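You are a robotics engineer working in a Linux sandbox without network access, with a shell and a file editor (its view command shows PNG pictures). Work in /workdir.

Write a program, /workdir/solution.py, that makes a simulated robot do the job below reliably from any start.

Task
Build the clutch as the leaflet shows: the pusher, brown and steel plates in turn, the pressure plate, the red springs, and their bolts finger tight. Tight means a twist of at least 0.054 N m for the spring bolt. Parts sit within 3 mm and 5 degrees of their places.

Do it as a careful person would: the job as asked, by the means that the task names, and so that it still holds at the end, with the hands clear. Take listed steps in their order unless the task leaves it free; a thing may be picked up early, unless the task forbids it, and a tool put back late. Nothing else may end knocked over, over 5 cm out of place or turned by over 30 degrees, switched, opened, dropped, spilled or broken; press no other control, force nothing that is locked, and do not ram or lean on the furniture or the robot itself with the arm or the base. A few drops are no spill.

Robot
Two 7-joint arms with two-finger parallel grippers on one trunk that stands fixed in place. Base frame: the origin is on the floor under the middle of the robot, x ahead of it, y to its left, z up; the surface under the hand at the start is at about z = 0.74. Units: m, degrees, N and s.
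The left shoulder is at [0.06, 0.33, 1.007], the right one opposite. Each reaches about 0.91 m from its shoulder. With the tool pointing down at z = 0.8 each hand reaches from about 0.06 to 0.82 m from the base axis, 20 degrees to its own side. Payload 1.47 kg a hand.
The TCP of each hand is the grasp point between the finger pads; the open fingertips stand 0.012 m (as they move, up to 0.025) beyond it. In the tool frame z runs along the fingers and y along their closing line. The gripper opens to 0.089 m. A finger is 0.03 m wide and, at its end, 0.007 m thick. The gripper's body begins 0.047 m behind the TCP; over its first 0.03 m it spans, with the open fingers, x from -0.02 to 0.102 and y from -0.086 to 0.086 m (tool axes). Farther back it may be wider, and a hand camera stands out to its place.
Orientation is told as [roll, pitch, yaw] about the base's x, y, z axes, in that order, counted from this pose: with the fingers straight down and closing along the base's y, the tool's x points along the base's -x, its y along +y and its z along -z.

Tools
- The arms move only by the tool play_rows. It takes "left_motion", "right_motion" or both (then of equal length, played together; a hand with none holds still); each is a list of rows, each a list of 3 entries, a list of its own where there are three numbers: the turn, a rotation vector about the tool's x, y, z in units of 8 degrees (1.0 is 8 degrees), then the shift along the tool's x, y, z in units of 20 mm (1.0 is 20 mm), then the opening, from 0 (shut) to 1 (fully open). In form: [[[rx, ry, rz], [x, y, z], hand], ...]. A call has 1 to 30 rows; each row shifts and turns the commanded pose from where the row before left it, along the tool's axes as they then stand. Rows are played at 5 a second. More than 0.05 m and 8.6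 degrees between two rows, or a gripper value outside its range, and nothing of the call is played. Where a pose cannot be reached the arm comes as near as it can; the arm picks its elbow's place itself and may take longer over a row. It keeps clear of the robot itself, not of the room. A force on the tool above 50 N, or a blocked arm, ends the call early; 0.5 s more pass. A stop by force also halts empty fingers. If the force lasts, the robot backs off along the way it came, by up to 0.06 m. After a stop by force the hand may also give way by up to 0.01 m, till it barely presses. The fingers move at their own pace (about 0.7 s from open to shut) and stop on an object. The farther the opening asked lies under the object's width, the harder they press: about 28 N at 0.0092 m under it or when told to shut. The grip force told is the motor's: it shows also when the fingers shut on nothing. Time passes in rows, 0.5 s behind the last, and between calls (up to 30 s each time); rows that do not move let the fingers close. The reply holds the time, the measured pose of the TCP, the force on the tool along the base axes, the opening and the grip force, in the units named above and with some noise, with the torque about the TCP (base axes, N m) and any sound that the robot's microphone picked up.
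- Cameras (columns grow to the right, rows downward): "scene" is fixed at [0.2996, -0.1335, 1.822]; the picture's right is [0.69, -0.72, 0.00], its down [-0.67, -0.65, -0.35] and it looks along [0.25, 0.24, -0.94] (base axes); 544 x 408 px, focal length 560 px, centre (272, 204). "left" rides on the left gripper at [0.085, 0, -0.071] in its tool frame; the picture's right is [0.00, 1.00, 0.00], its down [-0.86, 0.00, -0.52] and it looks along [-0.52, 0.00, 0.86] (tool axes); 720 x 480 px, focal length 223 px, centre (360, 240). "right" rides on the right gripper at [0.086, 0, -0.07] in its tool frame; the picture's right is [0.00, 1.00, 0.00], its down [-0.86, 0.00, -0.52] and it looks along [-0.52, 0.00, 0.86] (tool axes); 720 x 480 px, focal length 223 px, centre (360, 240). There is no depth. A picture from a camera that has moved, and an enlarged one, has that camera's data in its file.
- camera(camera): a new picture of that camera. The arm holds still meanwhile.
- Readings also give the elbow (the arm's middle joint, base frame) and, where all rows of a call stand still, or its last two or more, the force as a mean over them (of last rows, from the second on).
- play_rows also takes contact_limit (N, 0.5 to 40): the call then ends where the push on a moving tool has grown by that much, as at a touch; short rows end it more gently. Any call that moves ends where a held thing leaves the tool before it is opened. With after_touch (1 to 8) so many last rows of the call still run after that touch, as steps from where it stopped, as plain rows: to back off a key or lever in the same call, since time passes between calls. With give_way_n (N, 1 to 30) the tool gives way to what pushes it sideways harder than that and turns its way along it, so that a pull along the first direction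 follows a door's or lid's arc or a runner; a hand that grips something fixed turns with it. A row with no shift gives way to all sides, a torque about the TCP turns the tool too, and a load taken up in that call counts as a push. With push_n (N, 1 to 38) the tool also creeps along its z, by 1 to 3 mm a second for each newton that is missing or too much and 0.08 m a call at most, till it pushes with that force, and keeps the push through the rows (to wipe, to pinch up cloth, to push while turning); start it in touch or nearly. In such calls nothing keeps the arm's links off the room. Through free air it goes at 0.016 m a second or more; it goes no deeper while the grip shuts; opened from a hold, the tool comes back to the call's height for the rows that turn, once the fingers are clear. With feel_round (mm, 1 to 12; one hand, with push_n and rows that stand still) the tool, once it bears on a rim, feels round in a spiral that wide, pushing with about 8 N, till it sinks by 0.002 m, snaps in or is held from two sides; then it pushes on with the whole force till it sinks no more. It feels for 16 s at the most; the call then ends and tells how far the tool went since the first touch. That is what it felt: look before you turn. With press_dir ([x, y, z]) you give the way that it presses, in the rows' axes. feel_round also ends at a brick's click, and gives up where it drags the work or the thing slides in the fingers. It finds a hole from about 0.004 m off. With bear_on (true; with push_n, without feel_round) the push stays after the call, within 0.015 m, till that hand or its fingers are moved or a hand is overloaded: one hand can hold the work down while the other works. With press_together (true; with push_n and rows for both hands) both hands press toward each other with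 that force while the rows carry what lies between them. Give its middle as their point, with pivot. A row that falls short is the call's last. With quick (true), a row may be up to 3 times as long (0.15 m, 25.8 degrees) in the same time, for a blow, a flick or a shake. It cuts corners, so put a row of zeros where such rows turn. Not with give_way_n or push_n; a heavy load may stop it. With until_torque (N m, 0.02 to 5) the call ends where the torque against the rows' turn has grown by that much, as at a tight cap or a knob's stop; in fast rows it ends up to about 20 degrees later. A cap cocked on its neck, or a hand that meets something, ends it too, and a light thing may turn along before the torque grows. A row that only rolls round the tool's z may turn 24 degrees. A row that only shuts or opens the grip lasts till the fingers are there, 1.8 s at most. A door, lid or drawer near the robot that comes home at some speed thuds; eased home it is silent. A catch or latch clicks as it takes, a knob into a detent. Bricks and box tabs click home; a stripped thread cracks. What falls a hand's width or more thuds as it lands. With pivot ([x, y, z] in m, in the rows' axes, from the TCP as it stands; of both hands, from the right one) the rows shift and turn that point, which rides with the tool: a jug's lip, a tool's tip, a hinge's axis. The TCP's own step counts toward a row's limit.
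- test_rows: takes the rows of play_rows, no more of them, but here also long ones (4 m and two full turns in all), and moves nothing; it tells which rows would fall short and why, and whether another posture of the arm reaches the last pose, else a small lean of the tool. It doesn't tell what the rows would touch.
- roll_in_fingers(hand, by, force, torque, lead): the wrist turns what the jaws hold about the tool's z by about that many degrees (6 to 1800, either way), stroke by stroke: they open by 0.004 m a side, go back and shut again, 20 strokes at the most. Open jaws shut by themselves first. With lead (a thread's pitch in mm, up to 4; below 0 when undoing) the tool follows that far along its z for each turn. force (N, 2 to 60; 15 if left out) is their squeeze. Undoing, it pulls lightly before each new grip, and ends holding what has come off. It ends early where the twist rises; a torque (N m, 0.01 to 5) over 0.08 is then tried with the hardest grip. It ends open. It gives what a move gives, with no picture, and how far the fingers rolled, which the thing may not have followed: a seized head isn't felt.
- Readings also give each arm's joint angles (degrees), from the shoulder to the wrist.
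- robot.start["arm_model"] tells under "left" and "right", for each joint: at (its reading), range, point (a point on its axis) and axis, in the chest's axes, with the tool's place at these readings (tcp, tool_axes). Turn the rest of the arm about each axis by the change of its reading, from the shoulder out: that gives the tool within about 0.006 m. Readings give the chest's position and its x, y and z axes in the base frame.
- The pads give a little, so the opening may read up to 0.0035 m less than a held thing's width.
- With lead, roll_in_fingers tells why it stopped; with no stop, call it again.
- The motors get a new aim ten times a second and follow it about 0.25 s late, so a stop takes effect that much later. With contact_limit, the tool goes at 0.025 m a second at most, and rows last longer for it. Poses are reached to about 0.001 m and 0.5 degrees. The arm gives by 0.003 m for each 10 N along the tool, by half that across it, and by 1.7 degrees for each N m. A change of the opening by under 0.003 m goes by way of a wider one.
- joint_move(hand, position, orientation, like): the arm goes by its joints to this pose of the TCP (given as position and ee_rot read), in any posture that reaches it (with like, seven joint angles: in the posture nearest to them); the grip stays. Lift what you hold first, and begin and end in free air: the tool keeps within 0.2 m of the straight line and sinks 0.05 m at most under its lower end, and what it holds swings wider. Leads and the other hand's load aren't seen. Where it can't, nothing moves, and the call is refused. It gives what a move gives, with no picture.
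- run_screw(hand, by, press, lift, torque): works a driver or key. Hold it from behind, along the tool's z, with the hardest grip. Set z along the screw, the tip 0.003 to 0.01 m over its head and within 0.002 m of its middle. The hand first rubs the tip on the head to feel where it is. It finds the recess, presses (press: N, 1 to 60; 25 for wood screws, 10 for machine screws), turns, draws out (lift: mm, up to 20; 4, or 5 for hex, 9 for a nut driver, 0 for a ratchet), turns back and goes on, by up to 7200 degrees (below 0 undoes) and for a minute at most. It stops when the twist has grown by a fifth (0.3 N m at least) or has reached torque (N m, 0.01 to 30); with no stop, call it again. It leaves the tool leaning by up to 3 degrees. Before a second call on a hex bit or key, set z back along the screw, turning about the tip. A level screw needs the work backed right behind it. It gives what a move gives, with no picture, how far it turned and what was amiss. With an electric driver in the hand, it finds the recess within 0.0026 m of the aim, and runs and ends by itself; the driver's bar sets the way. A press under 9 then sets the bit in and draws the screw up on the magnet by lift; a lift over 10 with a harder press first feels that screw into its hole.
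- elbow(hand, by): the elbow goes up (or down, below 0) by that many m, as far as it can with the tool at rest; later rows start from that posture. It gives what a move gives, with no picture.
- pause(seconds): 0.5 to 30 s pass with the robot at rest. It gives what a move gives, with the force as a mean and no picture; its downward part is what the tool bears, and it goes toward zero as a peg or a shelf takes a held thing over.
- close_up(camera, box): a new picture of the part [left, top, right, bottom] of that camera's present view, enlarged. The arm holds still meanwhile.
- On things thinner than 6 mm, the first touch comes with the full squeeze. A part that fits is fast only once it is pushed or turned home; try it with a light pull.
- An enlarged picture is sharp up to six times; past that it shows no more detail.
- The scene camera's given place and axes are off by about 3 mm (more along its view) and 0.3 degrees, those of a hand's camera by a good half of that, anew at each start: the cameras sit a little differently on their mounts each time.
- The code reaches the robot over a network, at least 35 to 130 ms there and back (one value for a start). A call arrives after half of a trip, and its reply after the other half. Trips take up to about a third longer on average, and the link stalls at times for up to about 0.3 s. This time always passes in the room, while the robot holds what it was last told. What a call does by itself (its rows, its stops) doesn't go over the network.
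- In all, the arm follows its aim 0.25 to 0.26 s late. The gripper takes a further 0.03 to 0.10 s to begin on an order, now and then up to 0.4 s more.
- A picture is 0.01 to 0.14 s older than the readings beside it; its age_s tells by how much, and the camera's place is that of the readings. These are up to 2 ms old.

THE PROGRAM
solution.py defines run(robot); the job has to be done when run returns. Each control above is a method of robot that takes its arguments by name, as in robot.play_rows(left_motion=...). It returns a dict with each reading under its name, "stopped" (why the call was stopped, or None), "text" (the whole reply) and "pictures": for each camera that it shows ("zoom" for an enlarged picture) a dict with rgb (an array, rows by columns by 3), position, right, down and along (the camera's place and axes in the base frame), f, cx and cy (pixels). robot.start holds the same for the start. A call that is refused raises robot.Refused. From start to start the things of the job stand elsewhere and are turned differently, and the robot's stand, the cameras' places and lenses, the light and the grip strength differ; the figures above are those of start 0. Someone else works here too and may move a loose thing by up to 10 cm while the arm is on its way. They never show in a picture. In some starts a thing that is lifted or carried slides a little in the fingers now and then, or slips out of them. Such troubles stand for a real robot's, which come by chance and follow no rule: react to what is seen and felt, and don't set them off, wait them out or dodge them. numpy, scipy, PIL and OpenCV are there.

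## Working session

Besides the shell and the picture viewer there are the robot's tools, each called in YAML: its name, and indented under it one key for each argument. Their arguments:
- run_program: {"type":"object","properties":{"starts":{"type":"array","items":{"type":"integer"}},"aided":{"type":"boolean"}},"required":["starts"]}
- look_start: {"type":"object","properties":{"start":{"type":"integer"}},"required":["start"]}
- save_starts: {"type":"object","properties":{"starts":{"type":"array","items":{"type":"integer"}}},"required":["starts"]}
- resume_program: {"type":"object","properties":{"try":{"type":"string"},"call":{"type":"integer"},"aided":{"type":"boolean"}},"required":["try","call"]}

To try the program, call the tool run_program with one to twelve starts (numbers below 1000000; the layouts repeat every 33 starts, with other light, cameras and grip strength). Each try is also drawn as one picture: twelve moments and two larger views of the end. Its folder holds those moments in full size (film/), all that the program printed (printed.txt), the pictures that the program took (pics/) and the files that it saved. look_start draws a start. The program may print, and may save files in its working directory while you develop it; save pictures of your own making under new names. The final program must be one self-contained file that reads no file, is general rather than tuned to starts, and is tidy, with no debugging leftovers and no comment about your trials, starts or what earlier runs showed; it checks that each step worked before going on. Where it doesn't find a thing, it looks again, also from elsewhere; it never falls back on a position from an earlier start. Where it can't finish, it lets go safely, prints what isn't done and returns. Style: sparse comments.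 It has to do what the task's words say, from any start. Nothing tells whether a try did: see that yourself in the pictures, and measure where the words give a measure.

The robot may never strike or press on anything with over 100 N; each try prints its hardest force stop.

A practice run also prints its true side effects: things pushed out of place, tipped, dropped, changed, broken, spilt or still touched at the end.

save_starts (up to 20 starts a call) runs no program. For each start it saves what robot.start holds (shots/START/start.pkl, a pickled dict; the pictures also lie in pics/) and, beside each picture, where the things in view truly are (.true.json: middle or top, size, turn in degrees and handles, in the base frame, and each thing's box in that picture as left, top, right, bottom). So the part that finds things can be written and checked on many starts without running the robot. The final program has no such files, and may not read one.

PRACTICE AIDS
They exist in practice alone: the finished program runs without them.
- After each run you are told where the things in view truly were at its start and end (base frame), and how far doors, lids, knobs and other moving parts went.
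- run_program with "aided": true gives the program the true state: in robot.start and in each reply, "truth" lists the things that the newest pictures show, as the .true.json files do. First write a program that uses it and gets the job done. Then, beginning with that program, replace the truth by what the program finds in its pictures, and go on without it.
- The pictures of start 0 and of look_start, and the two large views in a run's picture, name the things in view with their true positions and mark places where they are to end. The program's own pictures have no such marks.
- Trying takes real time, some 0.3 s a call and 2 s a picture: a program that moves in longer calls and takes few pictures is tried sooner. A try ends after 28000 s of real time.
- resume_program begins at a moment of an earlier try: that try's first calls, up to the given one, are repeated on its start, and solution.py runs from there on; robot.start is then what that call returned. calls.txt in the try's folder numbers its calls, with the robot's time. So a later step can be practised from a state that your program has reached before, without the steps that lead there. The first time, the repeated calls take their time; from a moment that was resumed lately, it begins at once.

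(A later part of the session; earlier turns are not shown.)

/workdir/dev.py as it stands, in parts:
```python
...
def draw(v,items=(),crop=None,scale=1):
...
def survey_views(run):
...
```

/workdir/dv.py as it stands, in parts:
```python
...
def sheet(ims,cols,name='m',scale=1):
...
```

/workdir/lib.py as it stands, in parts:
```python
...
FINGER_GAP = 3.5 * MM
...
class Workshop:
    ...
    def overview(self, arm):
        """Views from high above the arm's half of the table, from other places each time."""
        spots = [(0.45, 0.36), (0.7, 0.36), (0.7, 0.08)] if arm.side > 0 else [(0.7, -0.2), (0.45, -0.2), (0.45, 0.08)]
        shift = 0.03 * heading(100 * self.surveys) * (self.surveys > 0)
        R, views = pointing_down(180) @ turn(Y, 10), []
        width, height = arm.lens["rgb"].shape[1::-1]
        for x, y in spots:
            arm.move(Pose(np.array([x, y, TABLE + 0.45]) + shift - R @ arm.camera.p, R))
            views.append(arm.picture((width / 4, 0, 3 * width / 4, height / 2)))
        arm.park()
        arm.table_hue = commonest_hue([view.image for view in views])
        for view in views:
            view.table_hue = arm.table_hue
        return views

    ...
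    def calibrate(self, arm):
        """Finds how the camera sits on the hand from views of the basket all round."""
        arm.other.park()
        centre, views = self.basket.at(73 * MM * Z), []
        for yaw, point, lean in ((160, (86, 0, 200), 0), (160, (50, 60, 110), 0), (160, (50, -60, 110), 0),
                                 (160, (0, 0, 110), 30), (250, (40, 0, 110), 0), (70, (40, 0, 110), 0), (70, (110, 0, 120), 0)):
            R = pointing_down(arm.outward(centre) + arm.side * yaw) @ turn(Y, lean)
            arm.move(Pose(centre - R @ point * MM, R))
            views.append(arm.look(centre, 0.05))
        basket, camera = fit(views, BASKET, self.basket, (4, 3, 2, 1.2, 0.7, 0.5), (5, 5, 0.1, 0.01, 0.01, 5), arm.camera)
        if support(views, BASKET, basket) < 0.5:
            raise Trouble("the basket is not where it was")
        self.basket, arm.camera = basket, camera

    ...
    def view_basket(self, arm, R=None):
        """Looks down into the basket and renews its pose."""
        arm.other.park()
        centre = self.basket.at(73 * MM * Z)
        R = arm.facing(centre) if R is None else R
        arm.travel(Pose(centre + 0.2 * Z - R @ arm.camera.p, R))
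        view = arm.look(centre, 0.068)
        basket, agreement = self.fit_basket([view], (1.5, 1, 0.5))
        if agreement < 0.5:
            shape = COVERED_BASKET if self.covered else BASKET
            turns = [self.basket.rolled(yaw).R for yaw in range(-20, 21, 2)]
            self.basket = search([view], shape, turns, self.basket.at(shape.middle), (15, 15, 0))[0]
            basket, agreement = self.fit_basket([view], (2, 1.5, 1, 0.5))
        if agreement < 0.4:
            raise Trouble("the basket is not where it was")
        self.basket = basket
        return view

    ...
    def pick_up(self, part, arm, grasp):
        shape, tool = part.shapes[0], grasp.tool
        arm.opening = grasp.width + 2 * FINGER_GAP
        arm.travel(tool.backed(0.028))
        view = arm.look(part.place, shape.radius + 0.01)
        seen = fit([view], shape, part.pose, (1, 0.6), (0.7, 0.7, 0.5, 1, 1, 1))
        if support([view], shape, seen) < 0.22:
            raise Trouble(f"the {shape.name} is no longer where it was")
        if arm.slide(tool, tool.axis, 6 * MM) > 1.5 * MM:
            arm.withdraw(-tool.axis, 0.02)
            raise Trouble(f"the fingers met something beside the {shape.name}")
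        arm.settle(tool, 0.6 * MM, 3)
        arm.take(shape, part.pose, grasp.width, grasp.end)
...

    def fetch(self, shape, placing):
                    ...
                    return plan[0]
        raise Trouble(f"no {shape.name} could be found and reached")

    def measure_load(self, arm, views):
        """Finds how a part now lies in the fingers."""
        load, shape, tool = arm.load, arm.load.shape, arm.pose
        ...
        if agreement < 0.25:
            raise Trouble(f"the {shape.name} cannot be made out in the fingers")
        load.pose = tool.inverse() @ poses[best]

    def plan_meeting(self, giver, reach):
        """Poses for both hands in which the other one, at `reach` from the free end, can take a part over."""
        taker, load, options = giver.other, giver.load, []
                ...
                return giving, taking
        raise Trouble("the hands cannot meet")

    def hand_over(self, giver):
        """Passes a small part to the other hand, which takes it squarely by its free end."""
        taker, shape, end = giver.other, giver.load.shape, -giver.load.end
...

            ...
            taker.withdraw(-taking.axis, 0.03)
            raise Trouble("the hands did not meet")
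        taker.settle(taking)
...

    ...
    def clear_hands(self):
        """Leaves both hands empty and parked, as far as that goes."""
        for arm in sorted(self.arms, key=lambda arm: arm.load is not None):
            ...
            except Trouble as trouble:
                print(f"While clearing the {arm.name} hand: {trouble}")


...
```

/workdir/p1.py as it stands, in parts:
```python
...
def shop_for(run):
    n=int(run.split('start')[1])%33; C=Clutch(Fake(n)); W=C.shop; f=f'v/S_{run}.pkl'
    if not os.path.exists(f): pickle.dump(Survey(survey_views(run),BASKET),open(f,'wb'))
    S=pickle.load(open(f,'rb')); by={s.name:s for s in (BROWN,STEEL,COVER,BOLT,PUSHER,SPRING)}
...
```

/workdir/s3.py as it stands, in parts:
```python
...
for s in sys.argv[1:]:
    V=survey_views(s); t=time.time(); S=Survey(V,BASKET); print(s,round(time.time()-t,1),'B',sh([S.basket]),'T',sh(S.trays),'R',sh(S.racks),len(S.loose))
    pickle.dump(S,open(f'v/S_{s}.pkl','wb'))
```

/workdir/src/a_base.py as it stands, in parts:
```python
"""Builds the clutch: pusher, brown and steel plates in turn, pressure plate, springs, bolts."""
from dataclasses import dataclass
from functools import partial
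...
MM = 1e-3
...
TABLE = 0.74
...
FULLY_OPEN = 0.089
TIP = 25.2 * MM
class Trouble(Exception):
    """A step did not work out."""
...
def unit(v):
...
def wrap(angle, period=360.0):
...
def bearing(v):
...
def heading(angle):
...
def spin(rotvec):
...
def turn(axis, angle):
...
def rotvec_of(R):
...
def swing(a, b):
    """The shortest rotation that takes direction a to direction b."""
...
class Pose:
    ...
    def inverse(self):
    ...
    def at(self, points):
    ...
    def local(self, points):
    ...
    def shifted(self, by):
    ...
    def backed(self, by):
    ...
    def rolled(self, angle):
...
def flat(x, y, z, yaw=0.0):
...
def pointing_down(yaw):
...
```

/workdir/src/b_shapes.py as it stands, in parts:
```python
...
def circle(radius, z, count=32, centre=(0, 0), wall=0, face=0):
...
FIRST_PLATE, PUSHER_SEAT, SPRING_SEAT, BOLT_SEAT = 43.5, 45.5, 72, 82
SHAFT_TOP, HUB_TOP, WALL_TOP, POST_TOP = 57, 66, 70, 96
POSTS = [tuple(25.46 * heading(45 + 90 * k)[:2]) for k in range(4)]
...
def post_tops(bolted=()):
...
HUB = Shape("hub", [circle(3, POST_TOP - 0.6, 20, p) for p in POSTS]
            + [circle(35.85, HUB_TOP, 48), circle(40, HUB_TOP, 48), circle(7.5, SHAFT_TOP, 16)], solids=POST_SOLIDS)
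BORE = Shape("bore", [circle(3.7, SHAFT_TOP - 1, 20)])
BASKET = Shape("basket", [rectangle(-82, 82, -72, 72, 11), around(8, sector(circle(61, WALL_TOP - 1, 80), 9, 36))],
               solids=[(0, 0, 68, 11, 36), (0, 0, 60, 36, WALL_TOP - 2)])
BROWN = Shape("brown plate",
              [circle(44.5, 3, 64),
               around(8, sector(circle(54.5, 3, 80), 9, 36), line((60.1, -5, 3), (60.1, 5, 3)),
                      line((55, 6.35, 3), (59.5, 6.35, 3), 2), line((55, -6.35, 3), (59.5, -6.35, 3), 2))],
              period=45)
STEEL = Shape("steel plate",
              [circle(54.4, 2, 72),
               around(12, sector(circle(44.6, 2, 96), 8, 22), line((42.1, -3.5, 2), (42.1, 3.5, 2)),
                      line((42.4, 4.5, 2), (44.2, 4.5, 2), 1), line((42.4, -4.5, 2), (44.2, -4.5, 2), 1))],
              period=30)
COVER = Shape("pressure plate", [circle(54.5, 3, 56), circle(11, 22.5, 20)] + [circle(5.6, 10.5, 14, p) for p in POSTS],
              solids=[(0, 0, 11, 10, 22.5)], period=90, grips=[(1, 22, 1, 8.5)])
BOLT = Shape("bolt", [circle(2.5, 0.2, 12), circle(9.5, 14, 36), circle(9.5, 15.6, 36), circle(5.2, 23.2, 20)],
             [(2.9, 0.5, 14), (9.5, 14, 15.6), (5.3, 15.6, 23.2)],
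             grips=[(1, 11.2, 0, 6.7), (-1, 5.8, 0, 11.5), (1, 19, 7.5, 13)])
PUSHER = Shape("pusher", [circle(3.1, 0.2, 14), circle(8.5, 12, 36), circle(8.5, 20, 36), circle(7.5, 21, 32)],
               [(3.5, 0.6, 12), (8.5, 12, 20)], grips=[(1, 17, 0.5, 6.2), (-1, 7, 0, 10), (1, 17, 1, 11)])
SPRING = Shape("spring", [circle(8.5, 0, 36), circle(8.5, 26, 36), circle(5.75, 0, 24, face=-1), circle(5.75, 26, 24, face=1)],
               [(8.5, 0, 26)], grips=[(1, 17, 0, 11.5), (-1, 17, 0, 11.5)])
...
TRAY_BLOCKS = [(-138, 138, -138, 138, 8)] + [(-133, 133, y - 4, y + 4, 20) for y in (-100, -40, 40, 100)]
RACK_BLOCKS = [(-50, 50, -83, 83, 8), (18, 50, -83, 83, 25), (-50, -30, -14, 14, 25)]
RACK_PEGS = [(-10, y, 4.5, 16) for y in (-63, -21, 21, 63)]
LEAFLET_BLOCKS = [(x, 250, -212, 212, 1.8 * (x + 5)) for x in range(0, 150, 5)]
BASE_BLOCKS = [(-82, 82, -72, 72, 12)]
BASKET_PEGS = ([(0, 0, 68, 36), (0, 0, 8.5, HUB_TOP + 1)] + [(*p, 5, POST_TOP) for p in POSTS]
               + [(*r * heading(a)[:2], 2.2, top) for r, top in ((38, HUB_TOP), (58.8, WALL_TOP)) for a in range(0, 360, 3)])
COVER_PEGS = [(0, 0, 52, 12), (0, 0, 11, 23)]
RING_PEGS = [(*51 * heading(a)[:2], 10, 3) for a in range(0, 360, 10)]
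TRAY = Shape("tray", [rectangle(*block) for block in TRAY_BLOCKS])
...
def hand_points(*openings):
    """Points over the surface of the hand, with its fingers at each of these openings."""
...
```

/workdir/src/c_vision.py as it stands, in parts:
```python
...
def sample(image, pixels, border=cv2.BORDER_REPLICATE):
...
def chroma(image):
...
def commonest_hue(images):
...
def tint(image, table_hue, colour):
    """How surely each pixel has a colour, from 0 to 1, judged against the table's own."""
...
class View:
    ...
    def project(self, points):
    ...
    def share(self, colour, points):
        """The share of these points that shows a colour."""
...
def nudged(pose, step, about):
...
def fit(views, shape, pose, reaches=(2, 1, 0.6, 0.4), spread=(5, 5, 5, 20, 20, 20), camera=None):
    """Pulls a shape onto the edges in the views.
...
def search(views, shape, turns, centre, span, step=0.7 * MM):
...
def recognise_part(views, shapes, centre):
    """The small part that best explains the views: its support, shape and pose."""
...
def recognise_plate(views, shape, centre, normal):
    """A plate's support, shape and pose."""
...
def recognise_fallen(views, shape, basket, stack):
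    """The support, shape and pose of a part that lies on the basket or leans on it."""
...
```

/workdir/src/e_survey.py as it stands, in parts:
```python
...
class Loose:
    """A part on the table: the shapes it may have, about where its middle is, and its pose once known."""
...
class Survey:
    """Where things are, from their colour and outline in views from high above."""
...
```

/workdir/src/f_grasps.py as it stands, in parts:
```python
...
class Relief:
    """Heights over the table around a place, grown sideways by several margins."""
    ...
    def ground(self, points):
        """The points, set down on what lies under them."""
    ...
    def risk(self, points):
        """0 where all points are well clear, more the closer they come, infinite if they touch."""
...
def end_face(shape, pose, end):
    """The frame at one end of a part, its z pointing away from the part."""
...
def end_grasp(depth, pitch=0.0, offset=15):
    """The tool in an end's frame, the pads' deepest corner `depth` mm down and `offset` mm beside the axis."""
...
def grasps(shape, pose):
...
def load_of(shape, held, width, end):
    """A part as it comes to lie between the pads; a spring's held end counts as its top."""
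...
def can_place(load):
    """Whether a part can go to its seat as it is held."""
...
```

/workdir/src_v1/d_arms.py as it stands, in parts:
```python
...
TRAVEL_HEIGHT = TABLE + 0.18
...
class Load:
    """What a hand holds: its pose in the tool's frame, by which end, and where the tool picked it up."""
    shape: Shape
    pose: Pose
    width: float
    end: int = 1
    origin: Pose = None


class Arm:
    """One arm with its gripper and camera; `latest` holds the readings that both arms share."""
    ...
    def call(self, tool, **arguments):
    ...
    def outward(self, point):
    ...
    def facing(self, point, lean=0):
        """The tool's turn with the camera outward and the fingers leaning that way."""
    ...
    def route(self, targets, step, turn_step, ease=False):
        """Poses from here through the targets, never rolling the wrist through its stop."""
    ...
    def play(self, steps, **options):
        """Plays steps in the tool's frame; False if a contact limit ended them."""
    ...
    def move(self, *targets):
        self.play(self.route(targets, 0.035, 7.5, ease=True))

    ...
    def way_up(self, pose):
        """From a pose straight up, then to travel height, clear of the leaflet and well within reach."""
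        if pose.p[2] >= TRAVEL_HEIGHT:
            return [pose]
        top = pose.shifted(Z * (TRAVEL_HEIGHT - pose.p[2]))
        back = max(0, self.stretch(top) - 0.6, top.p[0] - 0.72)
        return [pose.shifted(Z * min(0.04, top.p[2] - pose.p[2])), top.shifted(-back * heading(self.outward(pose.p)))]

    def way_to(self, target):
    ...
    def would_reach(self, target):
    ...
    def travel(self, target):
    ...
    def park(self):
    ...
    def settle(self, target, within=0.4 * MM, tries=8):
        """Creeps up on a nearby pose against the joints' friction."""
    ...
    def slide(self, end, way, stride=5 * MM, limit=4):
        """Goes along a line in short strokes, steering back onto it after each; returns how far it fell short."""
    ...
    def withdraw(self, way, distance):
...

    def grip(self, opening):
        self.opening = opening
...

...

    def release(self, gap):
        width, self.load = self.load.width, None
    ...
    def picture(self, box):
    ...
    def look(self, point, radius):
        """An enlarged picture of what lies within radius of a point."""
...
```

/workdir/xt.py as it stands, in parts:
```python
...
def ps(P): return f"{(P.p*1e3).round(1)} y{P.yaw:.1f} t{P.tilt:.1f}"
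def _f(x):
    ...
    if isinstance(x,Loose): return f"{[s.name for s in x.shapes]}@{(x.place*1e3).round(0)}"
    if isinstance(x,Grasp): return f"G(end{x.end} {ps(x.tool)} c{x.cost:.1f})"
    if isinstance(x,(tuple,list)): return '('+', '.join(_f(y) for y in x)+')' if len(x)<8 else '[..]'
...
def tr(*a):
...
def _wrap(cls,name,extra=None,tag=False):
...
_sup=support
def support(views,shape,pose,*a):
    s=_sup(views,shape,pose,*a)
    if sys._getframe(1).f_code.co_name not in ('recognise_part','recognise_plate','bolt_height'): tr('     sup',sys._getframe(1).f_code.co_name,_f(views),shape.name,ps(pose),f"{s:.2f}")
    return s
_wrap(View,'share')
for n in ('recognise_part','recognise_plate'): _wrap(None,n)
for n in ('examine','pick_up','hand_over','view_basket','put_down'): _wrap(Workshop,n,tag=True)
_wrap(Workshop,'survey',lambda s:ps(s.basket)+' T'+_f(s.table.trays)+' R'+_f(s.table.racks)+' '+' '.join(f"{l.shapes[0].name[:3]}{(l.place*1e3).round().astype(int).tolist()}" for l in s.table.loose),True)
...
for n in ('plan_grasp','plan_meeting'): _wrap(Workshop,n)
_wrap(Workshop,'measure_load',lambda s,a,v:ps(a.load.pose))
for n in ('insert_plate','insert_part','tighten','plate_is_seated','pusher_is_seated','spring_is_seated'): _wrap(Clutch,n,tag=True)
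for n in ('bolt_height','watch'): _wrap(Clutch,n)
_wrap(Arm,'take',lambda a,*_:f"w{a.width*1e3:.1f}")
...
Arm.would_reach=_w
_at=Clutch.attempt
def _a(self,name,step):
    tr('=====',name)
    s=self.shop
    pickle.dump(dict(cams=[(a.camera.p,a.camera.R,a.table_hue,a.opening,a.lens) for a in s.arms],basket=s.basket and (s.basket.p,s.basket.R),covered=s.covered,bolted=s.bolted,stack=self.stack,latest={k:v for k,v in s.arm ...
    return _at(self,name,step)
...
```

```bash
cd /workdir && python3 - <<'E'
p='src/d_arms.py'; s=open(p).read()
s=s.replace('''    """What a hand holds: its pose in the tool's frame, by which end, and where the tool picked it up."""
    shape: Shape
    pose: Pose
    width: float
    end: int = 1
    origin: Pose = None
''','''    """What a hand holds: its pose in the tool's frame, its width there, and by which end."""
    shape: Shape
    pose: Pose
    width: float
    end: int

    @property
    def body(self):
        return self.pose.at(np.r_[self.shape.edges[:, 0], [0 * Z]])
''')
s=s.replace('''        self.play(self.route(targets, 0.035, 7.5, ease=True))''','''        self.play(self.route(targets, 0.022 if self.load else 0.035, 7.5, ease=True))''')
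s=s.replace('''        if pose.p[2] >= TRAVEL_HEIGHT:
            return [pose]
        top = pose.shifted(Z * (TRAVEL_HEIGHT - pose.p[2]))
''','''        height = TRAVEL_HEIGHT + (max(0, -(self.load.body @ pose.R[2]).min() - 0.045) if self.load else 0)
        if pose.p[2] >= height:
            return [pose]
        top = pose.shifted(Z * (height - pose.p[2]))
''')
a=s.index("    def grip(self"); b=s.index("    def release")
s=s[:a]+'''    def grip(self, opening, **options):
        self.opening = opening
        self.play([flat(0, 0, 0)] * 2, **options)

    def take(self, shape, pose, width, end):
        """Shuts the fingers on a part that is at this pose."""
        self.grip(0)
        if abs(self.width - width + 0.8 * MM) > (2 if end else 4) * MM:
            self.grip(width + 8 * MM)
            raise Trouble(f"the fingers did not shut on the {shape.name}")
        self.load = load_of(shape, self.pose.inverse() @ pose, width, end)

'''+s[b:]
open(p,'w').write(s)
E
cat > src/g_job.py <<'E'


# ---------------------------------------------------------------- finding, fetching and passing parts

class Workshop:
    """Both arms and what they know of the table and of the clutch so far."""

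    def __init__(self, robot):
        latest = dict(robot.start)
        self.arms = [Arm(robot, name, latest) for name in ("left", "right")]
        self.arms[0].other, self.arms[1].other = self.arms[::-1]
        self.table = self.basket = None
        self.stack, self.covered, self.sprung, self.bolted = FIRST_PLATE, False, [], []
        self.surveys = 0

    def nearest_arm(self, place):
        return min(self.arms, key=lambda arm: np.linalg.norm(place - arm.shoulder))

    def overview(self, arm):
        """Views from high above the arm's half of the table, from other places each time."""
        spots = [(0.45, 0.36), (0.7, 0.36), (0.7, 0.08)] if arm.side > 0 else [(0.7, -0.2), (0.45, -0.2), (0.45, 0.08)]
        shift = 0.03 * heading(100 * self.surveys) * (self.surveys > 0)
        R, views = pointing_down(180) @ turn(Y, 10), []
        width, height = arm.lens["rgb"].shape[1::-1]
        for x, y in spots:
            arm.move(Pose(np.array([x, y, TABLE + 0.45]) + shift - R @ arm.camera.p, R))
            views.append(arm.picture((width / 4, 0, 3 * width / 4, height / 2)))
        arm.park()
        arm.table_hue = commonest_hue([view.image for view in views])
        for view in views:
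            view.table_hue = arm.table_hue
        return views

    def survey(self):
        for arm in self.arms:
            arm.park()
        views = [view for arm in self.arms for view in self.overview(arm)]
        self.surveys += 1
        self.table = Survey(views)
        found = self.table.basket
        self.basket = found.rolled(180 * round((self.basket.yaw - found.yaw) / 180)) if self.basket else found
        own = [part for part in self.table.loose if part.shapes[0].period or abs(part.place[1] - found.p[1]) < 0.41]
        self.table.loose = sorted(own, key=lambda part: np.linalg.norm(part.place - found.p))

    def calibrate(self, arm):
        """Finds how the camera sits on the hand from views of the basket all round."""
        arm.other.park()
        centre, views = self.basket.at(73 * MM * Z), []
        for yaw, point, lean in ((160, (86, 0, 200), 0), (160, (50, 60, 110), 0), (160, (50, -60, 110), 0),
                                 (160, (0, 0, 110), 30), (250, (40, 0, 110), 0), (70, (40, 0, 110), 0), (70, (110, 0, 120), 0)):
            R = pointing_down(arm.outward(centre) + arm.side * yaw) @ turn(Y, lean)
            arm.move(Pose(centre - R @ point * MM, R))
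            views.append(arm.look(centre, 0.05))
        basket, camera = fit(views, HUB, self.basket, (4, 3, 2, 1.2, 0.7, 0.5), (5, 5, 0.1, 0.01, 0.01, 5), arm.camera)
        if support(views, HUB, basket) < 0.5:
            raise Trouble("the basket is not where it was")
        self.basket, arm.camera = basket, camera

    def view_basket(self, arm):
        """Looks down into the basket and renews its pose."""
        arm.other.park()
        centre, posts, spread = self.basket.at(73 * MM * Z), post_tops(self.bolted), (3, 3, 0.01, 0.01, 0.01, 3)
        R = arm.facing(centre)
        arm.travel(Pose(centre + 0.2 * Z - R @ arm.camera.p, R))
        view = arm.look(centre, 0.075)
        turns = [self.basket.rolled(yaw).R for yaw in range(-20, 21, 2)]
        rough = search([view], BASKET, turns, self.basket.at(BASKET.middle), (15, 15, 0), 1.2 * MM)
        guesses = [self.basket, fit([view], BASKET, rough, (2, 1, 0.6), spread)]
        fits = [fit([view], posts, guess, (1.5, 1, 0.5), spread) for guess in guesses]
        agreement, basket = max(((support([view], posts, pose), pose) for pose in fits), key=lambda option: option[0])
        if agreement < 0.35:
            raise Trouble("the basket cannot be made out")
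        self.basket = basket
        return view

    def confirm_basket(self, views):
        if support(views, BASKET, self.basket, 0.8 * MM) < 0.22:
            raise Trouble("the basket is not where it was")

    def relief(self, without=None):
        table, basket = self.table, self.basket
        pegs = BASKET_PEGS + [(0, 0, 57, self.stack)] + [(*POSTS[k], 8.5, SPRING_SEAT + 26) for k in self.sprung]
        pegs += [(*POSTS[k], r, BOLT_SEAT + top) for k in self.bolted for r, top in ((9.5, 16), (6, 24))]
        things = [(basket, BASE_BLOCKS, pegs)] + [(basket.shifted(self.stack * MM * Z), [], COVER_PEGS)] * self.covered
        things += [(pose, LEAFLET_BLOCKS, []) for pose in table.leaflets] + [(pose, TRAY_BLOCKS, []) for pose in table.trays]
        things += [(pose, RACK_BLOCKS, RACK_PEGS) for pose in table.racks]
        for part in table.loose:
            if part is not without:
                shape = part.shapes[0]
                pegs = COVER_PEGS if shape is COVER else RING_PEGS if shape.period else [(0, 0, 13, 12)]
                things.append((flat(*part.place), [], pegs))
        return Relief(np.array([0.6, basket.p[1]]), things)

    def views_of(self, place, radius, relief):
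        """Views of a place from three sides that are well apart and not blocked."""
        arm, options = self.nearest_arm(place), []
        hand = hand_points(arm.opening)
        for sight in 0.375 * heading(np.arange(0, 360, 30)) + 0.927 * Z:
            hidden = relief.risk(place + sight * np.arange(0.008, 0.25, 0.004)[:, None]) > 1
            for R in (arm.facing(place, lean) for lean in (10, 20, 30, 40)):
                tool = Pose(place + 0.25 * sight - R @ arm.camera.p, R)
                if (sight @ R)[0] < 0.6 and tool.p[0] > 0.25 and arm.effort(tool) < 2 and not relief.risk(tool.at(hand) - 0.01 * Z):
                    options.append((sight, tool, 0.3 if hidden else 1))
                    break
        chosen = max(combinations(options, 3), default=(), key=lambda three: np.prod([weight for *_, weight in three])
                     * np.linalg.norm(np.cross(three[1][0] - three[0][0], three[2][0] - three[0][0])))
        arm.other.park()
        views = []
        for _, tool, _ in chosen:
            arm.move(*([tool] if views else arm.way_to(tool)))
            views.append(arm.look(place, radius))
        return views

    def examine(self, part):
        """Takes a close look at a loose part; tells whether it is there."""
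        plate = part.shapes[0].period
        views = self.views_of(part.place, 0.075 if plate else 0.03, self.relief(part))
        if not views:
            return False
        agreement, shape, pose = (recognise_plate(views, part.shapes[0], part.place, part.pose.axis if part.pose else Z)
                                  if plate else recognise_part(views, part.shapes, part.place))
        if agreement < 0.3:
            return False
        part.shapes, part.place, part.pose = [shape], pose.at(shape.middle), pose
        if plate:
            self.table.trays = [fit(views, TRAY, tray, (2, 1.2, 0.7), (2, 2, 0.01, 0.01, 0.01, 1)) for tray in self.table.trays]
        return True

    def search_basket(self, shape):
        """Looks for a part that has fallen onto the basket."""
        views = self.views_of(self.basket.at((self.stack + 15) * MM * Z), 0.135 if shape.period else 0.07, self.relief())
        agreement, _, pose = recognise_fallen(views, shape, self.basket, self.stack)
        if agreement > 0.28:
            self.table.loose.insert(0, Loose([shape], pose.at(shape.middle), pose))

    def plan_grasp(self, part, placing):
        """The best arm and grasp; `placing(arm, load)` is what it then takes to place the part."""
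        shape, relief, hands, options = part.shapes[0], self.relief(part), {}, []
        for grasp in grasps(shape, part.pose):
            efforts = [(arm.effort(grasp.tool), arm) for arm in self.arms]
            if min(effort for effort, _ in efforts) < np.inf:
                if grasp.width not in hands:
                    hands[grasp.width] = hand_points(grasp.width + 2 * FINGER_GAP, grasp.width)
                cost = grasp.cost + relief.risk(grasp.tool.at(hands[grasp.width]))
                options += [(cost + effort, arm, grasp) for effort, arm in efforts if cost + effort < np.inf]
        best, failed = [], []
        for cost, arm, grasp in sorted(options, key=lambda option: option[0]):
            if len(best) < 40 or cost < best[-1][0]:
                load = load_of(shape, grasp.tool.inverse() @ part.pose, grasp.width, grasp.end)
                onward = placing(arm, load) if grasp.end else np.inf
                best.append((cost + min(onward, 10), arm, replace(grasp, end=grasp.end if onward < 10 else 0)))
                best = sorted(best, key=lambda option: option[0])[:40]
        for _, arm, grasp in best:
            if all(other is not arm or np.linalg.norm(R - grasp.tool.R) > 0.3 for other, R in failed):
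                arm.other.park()
                if arm.would_reach(grasp.tool):
                    return arm, grasp
                failed.append((arm, grasp.tool.R))
        return None

    def pick_up(self, part, arm, grasp):
        shape, tool = part.shapes[0], grasp.tool
        arm.opening = grasp.width + 2 * FINGER_GAP
        arm.travel(tool.backed(0.032))
        view = arm.look(part.place, shape.radius + 0.01)
        seen = fit([view], shape, part.pose, (1, 0.6), (0.7, 0.7, 0.5, 1, 1, 1))
        if support([view], shape, seen) < 0.2:
            raise Trouble(f"the {shape.name} is no longer where it was")
        if arm.slide(tool, tool.axis, 6 * MM) > 1.5 * MM:
            arm.withdraw(-tool.axis, 0.02)
            raise Trouble(f"the fingers met something beside the {shape.name}")
        arm.settle(tool, 0.6 * MM, 3)
        if shape.period and 0 < part.pose.local(tool.at(TIP * Z))[2] < 2 * MM:
            arm.play([flat(0, 0, 0)] * 4, push_n=3)
        arm.take(shape, part.pose, grasp.width, grasp.end)
        self.table.loose.remove(part)
        arm.withdraw(part.pose.axis if part.pose.tilt < 15 else Z, 0.02)

    def fetch(self, shape, placing, left):
        """Picks up a part and returns the arm that holds it; with fewer than `left` in sight, one may be on the basket."""
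        passed = []
        for _ in range(10):
            parts = [part for part in self.table.loose if shape in part.shapes]
            if len(parts) < left:
                left = 0
                self.search_basket(shape)
                continue
            part = next((part for part in parts if part not in passed), None)
            if part is None:
                break
            passed.append(part)
            if not self.examine(part):
                self.table.loose.remove(part)
            elif shape in part.shapes and (plan := self.plan_grasp(part, placing)):
                arm, grasp = plan
                self.pick_up(part, arm, grasp)
                if grasp.end:
                    return arm
                self.put_down(arm)
        raise Trouble(f"no {shape.name} could be found and reached")

    def measure_load(self, arm, views):
        """Finds how a part now lies in the fingers."""
        load, shape, tool = arm.load, arm.load.shape, arm.pose
        guesses = [tool @ load.pose]
        if shape.period:
            spread, reaches, pads = (3, 3, 3, 4, 4, 4), (3, 2, 1.2, 0.7, 0.4), tool.at((TIP - 6 * MM) * Z)
            if support(views, shape, fit(views, shape, guesses[0], reaches, spread)) < 0.5:
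                guesses += [nudged(guesses[0], np.r_[-slid * MM * Z, tool.R @ np.radians([droop, pitch, 0])], pads)
                            for slid, droop, pitch in product((0, 6), range(-24, 25, 8), (-8, 0, 8))]
        else:
            spread, reaches = (3, 0.7, 3, 0.2, 5, 0.01), (2, 1.2, 0.7, 0.4)
            turns = [tool.R @ turn(Y, pitch) @ load.pose.R for pitch in range(-30, 31, 5)]
            guesses.append(search(views, shape, turns, guesses[0].at(shape.middle), (8, 8, 8)))
        poses = [fit(views, shape, guess, reaches, spread) for guess in guesses]
        agreement, best = max((support(views, shape, pose) - 0.05 * (k > 0), k) for k, pose in enumerate(poses))
        if agreement < 0.25:
            raise Trouble(f"the {shape.name} cannot be made out in the fingers")
        load.pose = tool.inverse() @ poses[best]

    def plan_meeting(self, giver, reach):
        """Poses for both hands in which the other one, at `reach` from the free end, can take a part over."""
        taker, load, options = giver.other, giver.load, []
        place = np.array([0.46, self.basket.p[1] - np.copysign(0.14, self.basket.p[1]), TABLE + 0.25])
        face = end_face(load.shape, load.pose, -load.end)
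        for lean in (90, 70, 50):
            R = turn(X, -taker.side * lean) @ pointing_down(180)
            taking = Pose(place - R @ (TIP * Z), R)
            for roll in range(0, 360, 15):
                giving = taking @ (face.rolled(roll) @ reach).inverse()
                if giving.tilt > 85 and np.linalg.norm(giving.at(giver.camera.p) - taking.at(taker.camera.p)) > 0.12:
                    options.append((giver.effort(giving) + taker.effort(taking), giving, taking))
        for effort, giving, taking in sorted(options, key=lambda option: option[0])[:12]:
            if effort < np.inf and giver.would_reach(giving):
                return giving, taking
        raise Trouble("the hands cannot meet")

    def hand_over(self, giver):
        """Passes a small part to the other hand, which takes it squarely by its free end."""
        taker, shape = giver.other, giver.load.shape
        end, width, _, depth = next(grip for grip in shape.grips if grip[0] != giver.load.end)
        taker.park()
        giving, taking = self.plan_meeting(giver, end_grasp(depth))
        giver.travel(giving)
        taker.opening = width * MM + 2 * FINGER_GAP
        taker.move(taking.backed(0.12), taking.backed(0.035))
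        middle = (giver.pose @ giver.load.pose).at(shape.middle)
        self.measure_load(giver, [arm.look(middle, 0.025) for arm in self.arms])

        part = giver.pose @ giver.load.pose
        face = end_face(shape, part, end)
        gap = min(face.local(giver.pose.at([(x, 0, TIP) for x in (-15 * MM, 15 * MM)]))[:, 2] / -MM)
        aim = face @ end_grasp(min(depth, gap - 2.5))
        taking = Pose(aim.p, swing(taking.axis, aim.axis) @ taking.R)
        taker.settle(taking.backed((depth + 4) * MM), 0.8 * MM)
        if taker.slide(taking, taking.axis) > 1.5 * MM:
            taker.withdraw(-taking.axis, 0.03)
            raise Trouble("the hands did not meet")
        taker.settle(taking)
        taker.take(shape, part, width * MM, end)
        giver.release(2 * FINGER_GAP)
        giver.withdraw(-giver.pose.axis, 0.02)
        giver.move(giver.pose.backed(0.08))
        giver.park()
        return taker

    def free_spot(self, arm):
        """A tool pose that has the load just over a free place on a tray or on the table, and that place."""
        load, relief, options = arm.load, self.relief(), []
        if load.shape.period:
            spots = [tray.at(np.array([x, y, 20]) * MM) for tray in self.table.trays for x, y in product((-70, 70), repeat=2)]
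            room, yaws = 60, range(-90, 91, 30)
        else:
            spots = relief.ground(np.array(list(product(np.arange(0.37, 0.66, 0.02), self.basket.p[1] + np.arange(-0.3, 0.31, 0.02)))))
            spots, room, yaws = spots[spots[:, 2] < TABLE + 0.01], 34, (0,)
        area = np.concatenate([circle(r, 4, 36)[:, 0] for r in range(room, 0, -6)]) * MM
        hand = hand_points(load.width + 2 * FINGER_GAP)
        for spot, yaw in product(spots, yaws):
            R = turn(Z, yaw) @ arm.facing(spot)
            if load.shape.period:
                level = rotvec_of(swing(R @ load.pose.axis, Z))
                R = spin(level * min(1, 0.7 / (np.linalg.norm(level) + 1e-9))) @ R
            middle, lowest = R @ load.pose.at(load.shape.middle), (np.r_[load.body, hand] @ R[2]).min()
            tool = Pose(spot - [middle[0], middle[1], lowest - 1.5 * MM], R)
            cost = arm.effort(tool) + min(8, relief.risk(spot + area)) + relief.risk(tool.at(hand) + 2 * MM * Z)
            options.append((cost + 2 * np.linalg.norm(tool.p - arm.pose.p), tool, spot))
        cost, tool, spot = min(options, key=lambda option: option[0], default=(np.inf, None, None))
        if cost == np.inf:
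            raise Trouble(f"there is no room for the {load.shape.name}")
        return tool, spot

    def put_down(self, arm):
        shape, (tool, spot) = arm.load.shape, self.free_spot(arm)
        arm.other.park()
        arm.travel(tool.shifted(0.04 * Z))
        arm.slide(tool, -Z, 6 * MM, limit=3)
        arm.release(2 * FINGER_GAP)
        arm.withdraw(-tool.axis, 0.03)
        self.table.loose.insert(0, Loose([shape], spot + (3 if shape.period else 10) * MM * Z))

    def clear_hands(self):
        """Leaves both hands empty and parked, as far as that goes."""
        for arm in sorted(self.arms, key=lambda arm: arm.load is not None):
            for _ in range(2):
                try:
                    if arm.load:
                        self.put_down(arm)
                    arm.opening = min(max(arm.opening, arm.width + 2 * FINGER_GAP), FULLY_OPEN)
                    arm.park()
                    break
                except Trouble as trouble:
                    print(f"While clearing the {arm.name} hand: {trouble}")
E
cat > src/h_job.py <<'E'


# ---------------------------------------------------------------- the job

class Clutch:
    """The steps of the leaflet. After a mishap, a step is told how many parts of its kind are `left`."""

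    def __init__(self, robot):
        self.shop = Workshop(robot)

    def seat(self, height, post=None):
        return self.shop.basket.at(np.array([*(POSTS[post] if post is not None else (0, 0)), height]) * MM)

    def seating(self, arm, load, place):
        """The effort and the easiest tool pose that has a load upright at a place, clear of the posts and in line with them."""
        shape, held, basket = load.shape, load.pose, self.shop.basket
        yaws = basket.yaw + np.arange(0, 360, 90)
        if shape.period:
            turned = [bearing(pointing_down(yaw + 45 * (shape is COVER)) @ held.R[:, 0]) for yaw in yaws]
            yaws = [yaw + wrap(basket.yaw - yaw, shape.period) for yaw in turned]
        else:
            yaws = yaws + 12 if shape is PUSHER else range(0, 360, 15)
        tools = [flat(*place, yaw) @ held.inverse() for yaw in yaws] if can_place(load) else []
        return min(((arm.effort(tool), tool) for tool in tools), key=lambda option: option[0], default=(np.inf, None))

    def placing(self, place, arm, load):
        """The effort to bring a load to a place, passing it from hand to hand if need be."""
        shape, effort = load.shape, self.seating(arm, load, place)[0]
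        if effort < np.inf or shape.period:
            return effort
        _, width, _, depth = shape.grips[0]
        square = load_of(shape, (end_face(shape, flat(0, 0, 0), 1) @ end_grasp(depth)).inverse(), width * MM, 1)
        if load.end < 0 or shape is SPRING:
            return 3 + self.seating(arm.other, square, place)[0]
        return 6 + self.seating(arm, square, place)[0]

    def plate_tool(self, arm, height):
        effort, tool = self.seating(arm, arm.load, self.seat(height))
        if effort == np.inf:
            raise Trouble(f"the {arm.load.shape.name} has turned in the fingers")
        return tool

    def check_plate(self, arm):
        view = arm.look((arm.pose @ arm.load.pose).p, 0.075)
        self.shop.measure_load(arm, [view])
        return view

    def insert_plate(self, shape, left):
        shop = self.shop
        arm = shop.fetch(shape, partial(self.placing, self.seat(POST_TOP)), left)
        self.check_plate(arm)
        for _ in range(3):
            arm.travel(self.plate_tool(arm, POST_TOP + 45))
            view = self.check_plate(arm)
            shop.confirm_basket([view, arm.look(self.seat(40), 0.11)])
            hover = self.plate_tool(arm, POST_TOP + 10)
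            fingertips = hover.at([(x, 0, TIP) for x in (-15 * MM, 15 * MM)])[:, 2].min()
            low = hover.shifted(Z * (self.seat(90 if shape is COVER else WALL_TOP + 1)[2] - fingertips))
            arm.settle(hover, 0.6 * MM)
            if arm.slide(low, -Z, 6 * MM) < 3 * MM:
                arm.settle(Pose(np.r_[low.p[:2], arm.pose.p[2]], low.R), tries=4)
                arm.release(4 * MM)
                arm.withdraw(Z, 0.035)
                return arm
            arm.withdraw(Z, hover.p[2] - arm.pose.p[2])
        raise Trouble(f"the {shape.name} does not go into the basket")

    def plate_is_seated(self, arm, shape):
        view = self.shop.view_basket(arm)
        seat = Pose(self.seat(self.shop.stack), self.shop.basket.R)
        plate = fit([view], shape, seat, (1.5, 1, 0.5), (1, 1, 3, 1, 1, 2))
        brown = view.share("brown", seat.at(circle(49.5, 3, 90)[:, 0] * MM))
        return (support([view], shape, plate) > 0.3 and abs(plate.p[2] - seat.p[2]) < 2.5 * MM and plate.tilt < 2.5
                and (brown > 0.3) == (shape is BROWN))

    def bring_watcher(self, arm, hover, place):
        """Carries a load up to the basket and has the idle hand look on from the side; returns all who look."""
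        watcher, aside = arm.other, 0.13 * unit((arm.pose.p - hover.p) * [1, 1, 0])
        arm.move(*arm.way_to(hover.shifted(aside + 0.02 * Z)))
        if aside[1] * watcher.side > 0:
            place = place + aside[1] * Y
        for yaw in (0, 25, -25, 50, -50):
            R = pointing_down(watcher.side * 90 + yaw) @ turn(Y, 50)
            tool = Pose(place + 0.21 * heading(watcher.side * 90 + yaw) + 0.12 * Z - R @ watcher.camera.p, R)
            if watcher.effort(tool) < np.inf and watcher.would_reach(tool):
                watcher.travel(tool)
                return [arm, watcher]
        return [arm]

    def insert_part(self, shape, left, post, enough, aim):
        """Lowers a small part to the height `aim`, or at least to `enough`, and lets it go."""
        shop, place, lookers = self.shop, self.seat(POST_TOP + 16, post), []
        arm = shop.fetch(shape, partial(self.placing, place), left)
        for _ in range(8):
            load = arm.load
            effort, hover = self.seating(arm, load, place)
            if effort == np.inf:
                arm, lookers = shop.hand_over(arm), []
                continue
            lookers = lookers or self.bring_watcher(arm, hover, place)
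            arm.move(hover)
            shop.measure_load(arm, [looker.look(place + 0.008 * Z, 0.03) for looker in lookers])
            if not can_place(load):
                continue
            shop.confirm_basket([lookers[-1].look(self.seat(40), 0.11)])
            R = swing((hover @ load.pose).axis, Z) @ hover.R
            above, low = (Pose(self.seat(height, post) - R @ load.pose.p, R) for height in (POST_TOP + 3, aim))
            arm.settle(above, 0.3 * MM)
            if arm.slide(low, -Z, 4 * MM) < (enough - aim) * MM:
                if shape is PUSHER:
                    arm.settle(Pose(np.r_[low.p[:2], arm.pose.p[2]], low.R), 0.5 * MM, 3)
                arm.release(2.5 * MM if shape is PUSHER else 6 * MM)
                arm.withdraw(Z, 0.035 if shape is PUSHER else 0.02)
                return arm
            arm.withdraw(Z, above.p[2] - arm.pose.p[2] + 0.01)
        raise Trouble(f"the {shape.name} does not go into its place")

    def pusher_is_seated(self, arm):
        view = self.shop.view_basket(arm)
        seat = flat(*self.seat(PUSHER_SEAT))
        pusher = fit([view], PUSHER, seat, (1, 0.5), (0.5, 0.5, 2, 0.01, 0.01, 0.01))
        return (support([view], PUSHER, pusher) > max(0.3, support([view], BORE, self.shop.basket) + 0.15)
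                and np.linalg.norm(pusher.p - seat.p) < 4 * MM)

    def spring_is_seated(self, arm, post):
        view = self.shop.view_basket(arm)
        return view.share("red", self.seat(SPRING_SEAT + 26, post) + circle(7.1, 0, 36)[:, 0] * MM) > 0.4

    def bolt_height(self, arm, post, R):
        """How far the bolt in a post stands over its seat, in mm; None if there is none."""
        arm.opening = 11.2 * MM + 2 * FINGER_GAP
        arm.travel(Pose(self.seat(POST_TOP + 40, post) + TIP * Z, R))
        view, found = arm.look(self.seat(POST_TOP + 6, post), 0.025), []
        for height in np.arange(0, 12, 2):
            bolt = fit([view], BOLT, flat(*self.seat(BOLT_SEAT + height, post)), (1.2, 0.7, 0.4), (0.15, 0.15, 2, 0.5, 0.5, 0.01))
            found.append((support([view], BOLT, bolt), (bolt.p[2] - self.seat(BOLT_SEAT)[2]) / MM))
        agreement, height = max(found)
        return height if agreement > 0.25 else None

    def tighten(self, post):
        """Runs a bolt in with the fingers; tells whether there was one."""
        arm = self.shop.nearest_arm(self.seat(POST_TOP, post))
        arm.other.park()
        R, stops = arm.facing(self.seat(POST_TOP, post)), 0
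        for _ in range(9):
            height = self.bolt_height(arm, post, R)
            if height is None:
                return False
            if stops >= 2 and height < 1:
                return True
            tool = Pose(self.seat(BOLT_SEAT + height + 17, post) + TIP * Z, R)
            arm.settle(tool.shifted(10 * MM * Z), 0.8 * MM)
            arm.slide(tool, -Z)
            arm.settle(Pose(np.r_[tool.p[:2], arm.pose.p[2]], R))
            reply = arm.call("roll_in_fingers", hand=arm.name, by=1800, lead=1.0, torque=0.12, force=15)
            stops = stops + 1 if reply["stopped"] and "twist" in reply["stopped"] else 0
            arm.opening = arm.width
            arm.withdraw(Z, 0.012)
        raise Trouble("the bolt does not get tight")

    @property
    def near_arm(self):
        return self.shop.nearest_arm(self.seat(0))

    def prepare(self, _):
        for arm in self.shop.arms:
            self.shop.calibrate(arm)

    def pusher(self, left):
        if not (left and self.pusher_is_seated(self.near_arm)):
            if not self.pusher_is_seated(self.insert_part(PUSHER, left, None, SHAFT_TOP + 4, SHAFT_TOP + 1)):
                raise Trouble("the pusher does not sit in the shaft")

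    def plate(self, shape, left):
        if not (left and self.plate_is_seated(self.near_arm, shape)):
            if not self.plate_is_seated(self.insert_plate(shape, left), shape):
                raise Trouble(f"the {shape.name} does not lie flat in the basket")
        self.shop.stack += {BROWN: 3, STEEL: 2, COVER: 0}[shape]
        self.shop.covered = shape is COVER

    def spring(self, post, left):
        if not (left and self.spring_is_seated(self.near_arm, post)):
            if not self.spring_is_seated(self.insert_part(SPRING, left, post, POST_TOP - 5, POST_TOP - 11), post):
                raise Trouble("the spring does not stand on its post")
        self.shop.sprung.append(post)

    def bolt(self, post, left):
        self.shop.view_basket(self.near_arm)
        if not (left and self.tighten(post)):
            self.insert_part(BOLT, left, post, POST_TOP - 2.5, POST_TOP - 7)
            if not self.tighten(post):
                raise Trouble("the bolt does not stand in its post")
        self.shop.bolted.append(post)

    def steps(self):
        """The kind of part and the action of each step."""
        return ([("survey", self.prepare), (PUSHER.name, self.pusher)]
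                + [(shape.name, partial(self.plate, shape)) for shape in [BROWN, STEEL] * 3 + [BROWN, COVER]]
                + [(SPRING.name, partial(self.spring, post)) for post in range(4)]
                + [(BOLT.name, partial(self.bolt, post)) for post in (0, 2, 1, 3)])

    def attempt(self, name, step, left):
        """Does a step, looking over the table afresh after each mishap."""
        for tried in range(7):
            try:
                if tried or self.shop.table is None:
                    self.shop.survey()
                step(left if tried else 0)
                return True
            except Trouble as trouble:
                print(f"Trouble with the {name}: {trouble}")
                self.shop.clear_hands()
        return False


def run(robot):
    clutch = Clutch(robot)
    steps = clutch.steps()
    while steps and clutch.attempt(*steps[0], sum(name == steps[0][0] for name, _ in steps)):
        steps.pop(0)
    clutch.shop.clear_hands()
    print("Not done: " + ", ".join(name for name, _ in steps) if steps else "The clutch is built.")
E
sed -i 's/from dataclasses import dataclass/from dataclasses import dataclass, replace/' src/a_base.py
python3 - <<'E'
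p='/workdir/xt.py'; s=open(p).read()
s=s.replace("for n in ('recognise_part','recognise_plate'): _wrap(None,n)","for n in ('recognise_part','recognise_plate','recognise_fallen'): _wrap(None,n)")
s=s.replace("not in ('recognise_part','recognise_plate','bolt_height')","not in ('refine','bolt_height','<genexpr>')")
s=s.replace("for n in ('examine','pick_up','hand_over','view_basket','put_down')","for n in ('examine','pick_up','hand_over','put_down','search_basket')")
s=s.replace("_wrap(Workshop,'measure_load',lambda s,a,v:ps(a.load.pose))","_wrap(Workshop,'measure_load',lambda s,a,v:ps(a.load.pose)+f' sup {_sup(v,a.load.shape,a.pose@a.load.pose):.2f}')\n_wrap(Workshop,'view_basket',lambda s,a:ps(s.basket),True)")
s=s.replace("for n in ('bolt_height','watch'): _wrap(Clutch,n)","for n in ('bolt_height','bring_watcher'): _wrap(Clutch,n)\n_wrap(Clutch,'check_plate',tag=True)\n_sl=Arm.slide\ndef _s(self,end,way,*a,**k):\n    r=_sl(self,end,way,*a,**k)\n    if r>1.2*MM: tr('   short',self.name,f'{r*1e3:.1f}',ps(self.pose))\n    return r\nArm.slide=_s")
a=s.index("_at=Clutch.attempt")
s=s[:a]+'''_at=Clutch.attempt
def _a(self,name,step,left):
    tr('=====',name,left); return _at(self,name,step,left)
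Clutch.attempt=_a
'''
s=s.replace("    if isinstance(x,Grasp)","    if isinstance(x,Load): return f'L({x.shape.name} e{x.end})'\n    if isinstance(x,Grasp)")
open(p,'w').write(s)
E
./build.sh xt.py && sed -i 's/Survey(survey_views(run),BASKET)/Survey(survey_views(run))/' p1.py && sed -i 's/Survey(V,BASKET)/Survey(V)/' s3.py && python3 s3.py 025_start12 025_start15 025_start16 025_start24 025_start29 025_start6 025_start7 025_start8 026_start100 026_start114 026_start121 028_start133
```

```text
025_start12 16.0 B (489,68,174) T (524,324,2) (568,-205,5) R (684,59,0) 23
025_start15 15.5 B (530,110,91) T (554,382,4) (597,-145,-0) R (683,111,0) 25
025_start16 14.3 B (488,11,92) T (576,298,2) (619,-257,177) R (683,8,-0) 40
025_start24 13.3 B (528,59,91) T (513,357,10) (594,-196,0) R (682,59,0) 23
025_start29 13.1 B (582,120,88) T (519,396,167) (621,-151,175) R (730,109,0) 23
025_start6 11.5 B (414,13,8) T (555,310,2) (591,-243,0) R (696,46,1) 40
025_start7 13.2 B (536,98,92) T (548,371,-0) (553,-148,-0) R (682,114,0) 25
025_start8 14.0 B (527,8,90) T (562,298,2) (571,-259,4) R (681,8,-0) 31
026_start100 14.4 B (519,56,98) T (568,334,179) (597,-202,179) R (684,64,-0) 24
026_start114 13.2 B (527,109,90) T (553,384,4) (593,-147,0) R (682,113,-0) 26
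026_start121 14.1 B (485,107,94) T (461,394,164) (584,-152,178) R (660,94,-1) 28
028_start133 13.7 B (518,55,98) T (567,333,179) (597,-201,179) R (683,63,0) 23
```

```bash
cd /workdir && cat > t.py <<'E'
from dev import *
ims=[]
for r in ('025_start6','025_start16','026_start114'):
    S=pickle.load(open(f'v/S_{r}.pkl','rb'))
    print(r,[(l.shapes[0].name[:2],*(S.basket.local(l.place)*1e3)[:2].round().astype(int).tolist()) for l in S.loose if np.linalg.norm((l.place-S.basket.p)[:2])<.13], sum(abs(l.place[1]-S.basket.p[1])<.41 for l in S.loose))
    V=survey_views(r); v=V[5]; u=v.project(S.basket.p).astype(int)
    c=chroma(v.image)-v.table_hue; cold=c[...,1]-c[...,0]
    P=S.basket.at(np.array([[x,y,11] for x in (-72,72) for y in (-62,62)])*MM)
    print([sample(chroma(w.image)-w.table_hue,w.project(P)[None])[0].round(2).tolist() for w in V[4:6]])
    ims+=[draw(v),cv2.cvtColor((tint(v.image,v.table_hue,'metal')*255).astype(np.uint8),cv2.COLOR_GRAY2BGR)]
sheet(ims,2,scale=.7)
E
python3 t.py
```

```text
025_start6 [('bo', -80, -5), ('bo', -80, -36), ('bo', -76, -62), ('bo', -79, 15)] 21
[[[-0.44999998807907104, 0.46000000834465027], [-0.44999998807907104, 0.46000000834465027], [-0.5400000214576721, 0.47999998927116394], [-0.5400000214576721, 0.49000000953674316]], [[-0.5199999809265137, 0.47999998927116394], [-0.5, 0.4699999988079071], [-0.5199999809265137, 0.4699999988079071], [-0.5400000214576721, 0.5]]]
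025_start16 [('bo', 34, -72), ('bo', -74, 69), ('bo', -30, 69)] 20
[[[-0.5400000214576721, 0.4699999988079071], [-0.46000000834465027, 0.44999998807907104], [-0.25999999046325684, 0.30000001192092896], [-0.4699999988079071, 0.44999998807907104]], [[-0.5199999809265137, 0.4699999988079071], [-0.5299999713897705, 0.47999998927116394], [-0.5400000214576721, 0.4699999988079071], [-0.47999998927116394, 0.46000000834465027]]]
026_start114 [('bo', -41, -99), ('bo', -23, -71)] 18
[[[-0.5299999713897705, 0.4699999988079071], [-0.5299999713897705, 0.4699999988079071], [-0.14000000059604645, 0.20000000298023224], [-0.14000000059604645, 0.20000000298023224]], [[-0.5099999904632568, 0.46000000834465027], [-0.5400000214576721, 0.47999998927116394], [-0.5299999713897705, 0.46000000834465027], [-0.5099999904632568, 0.46000000834465027]]]
```

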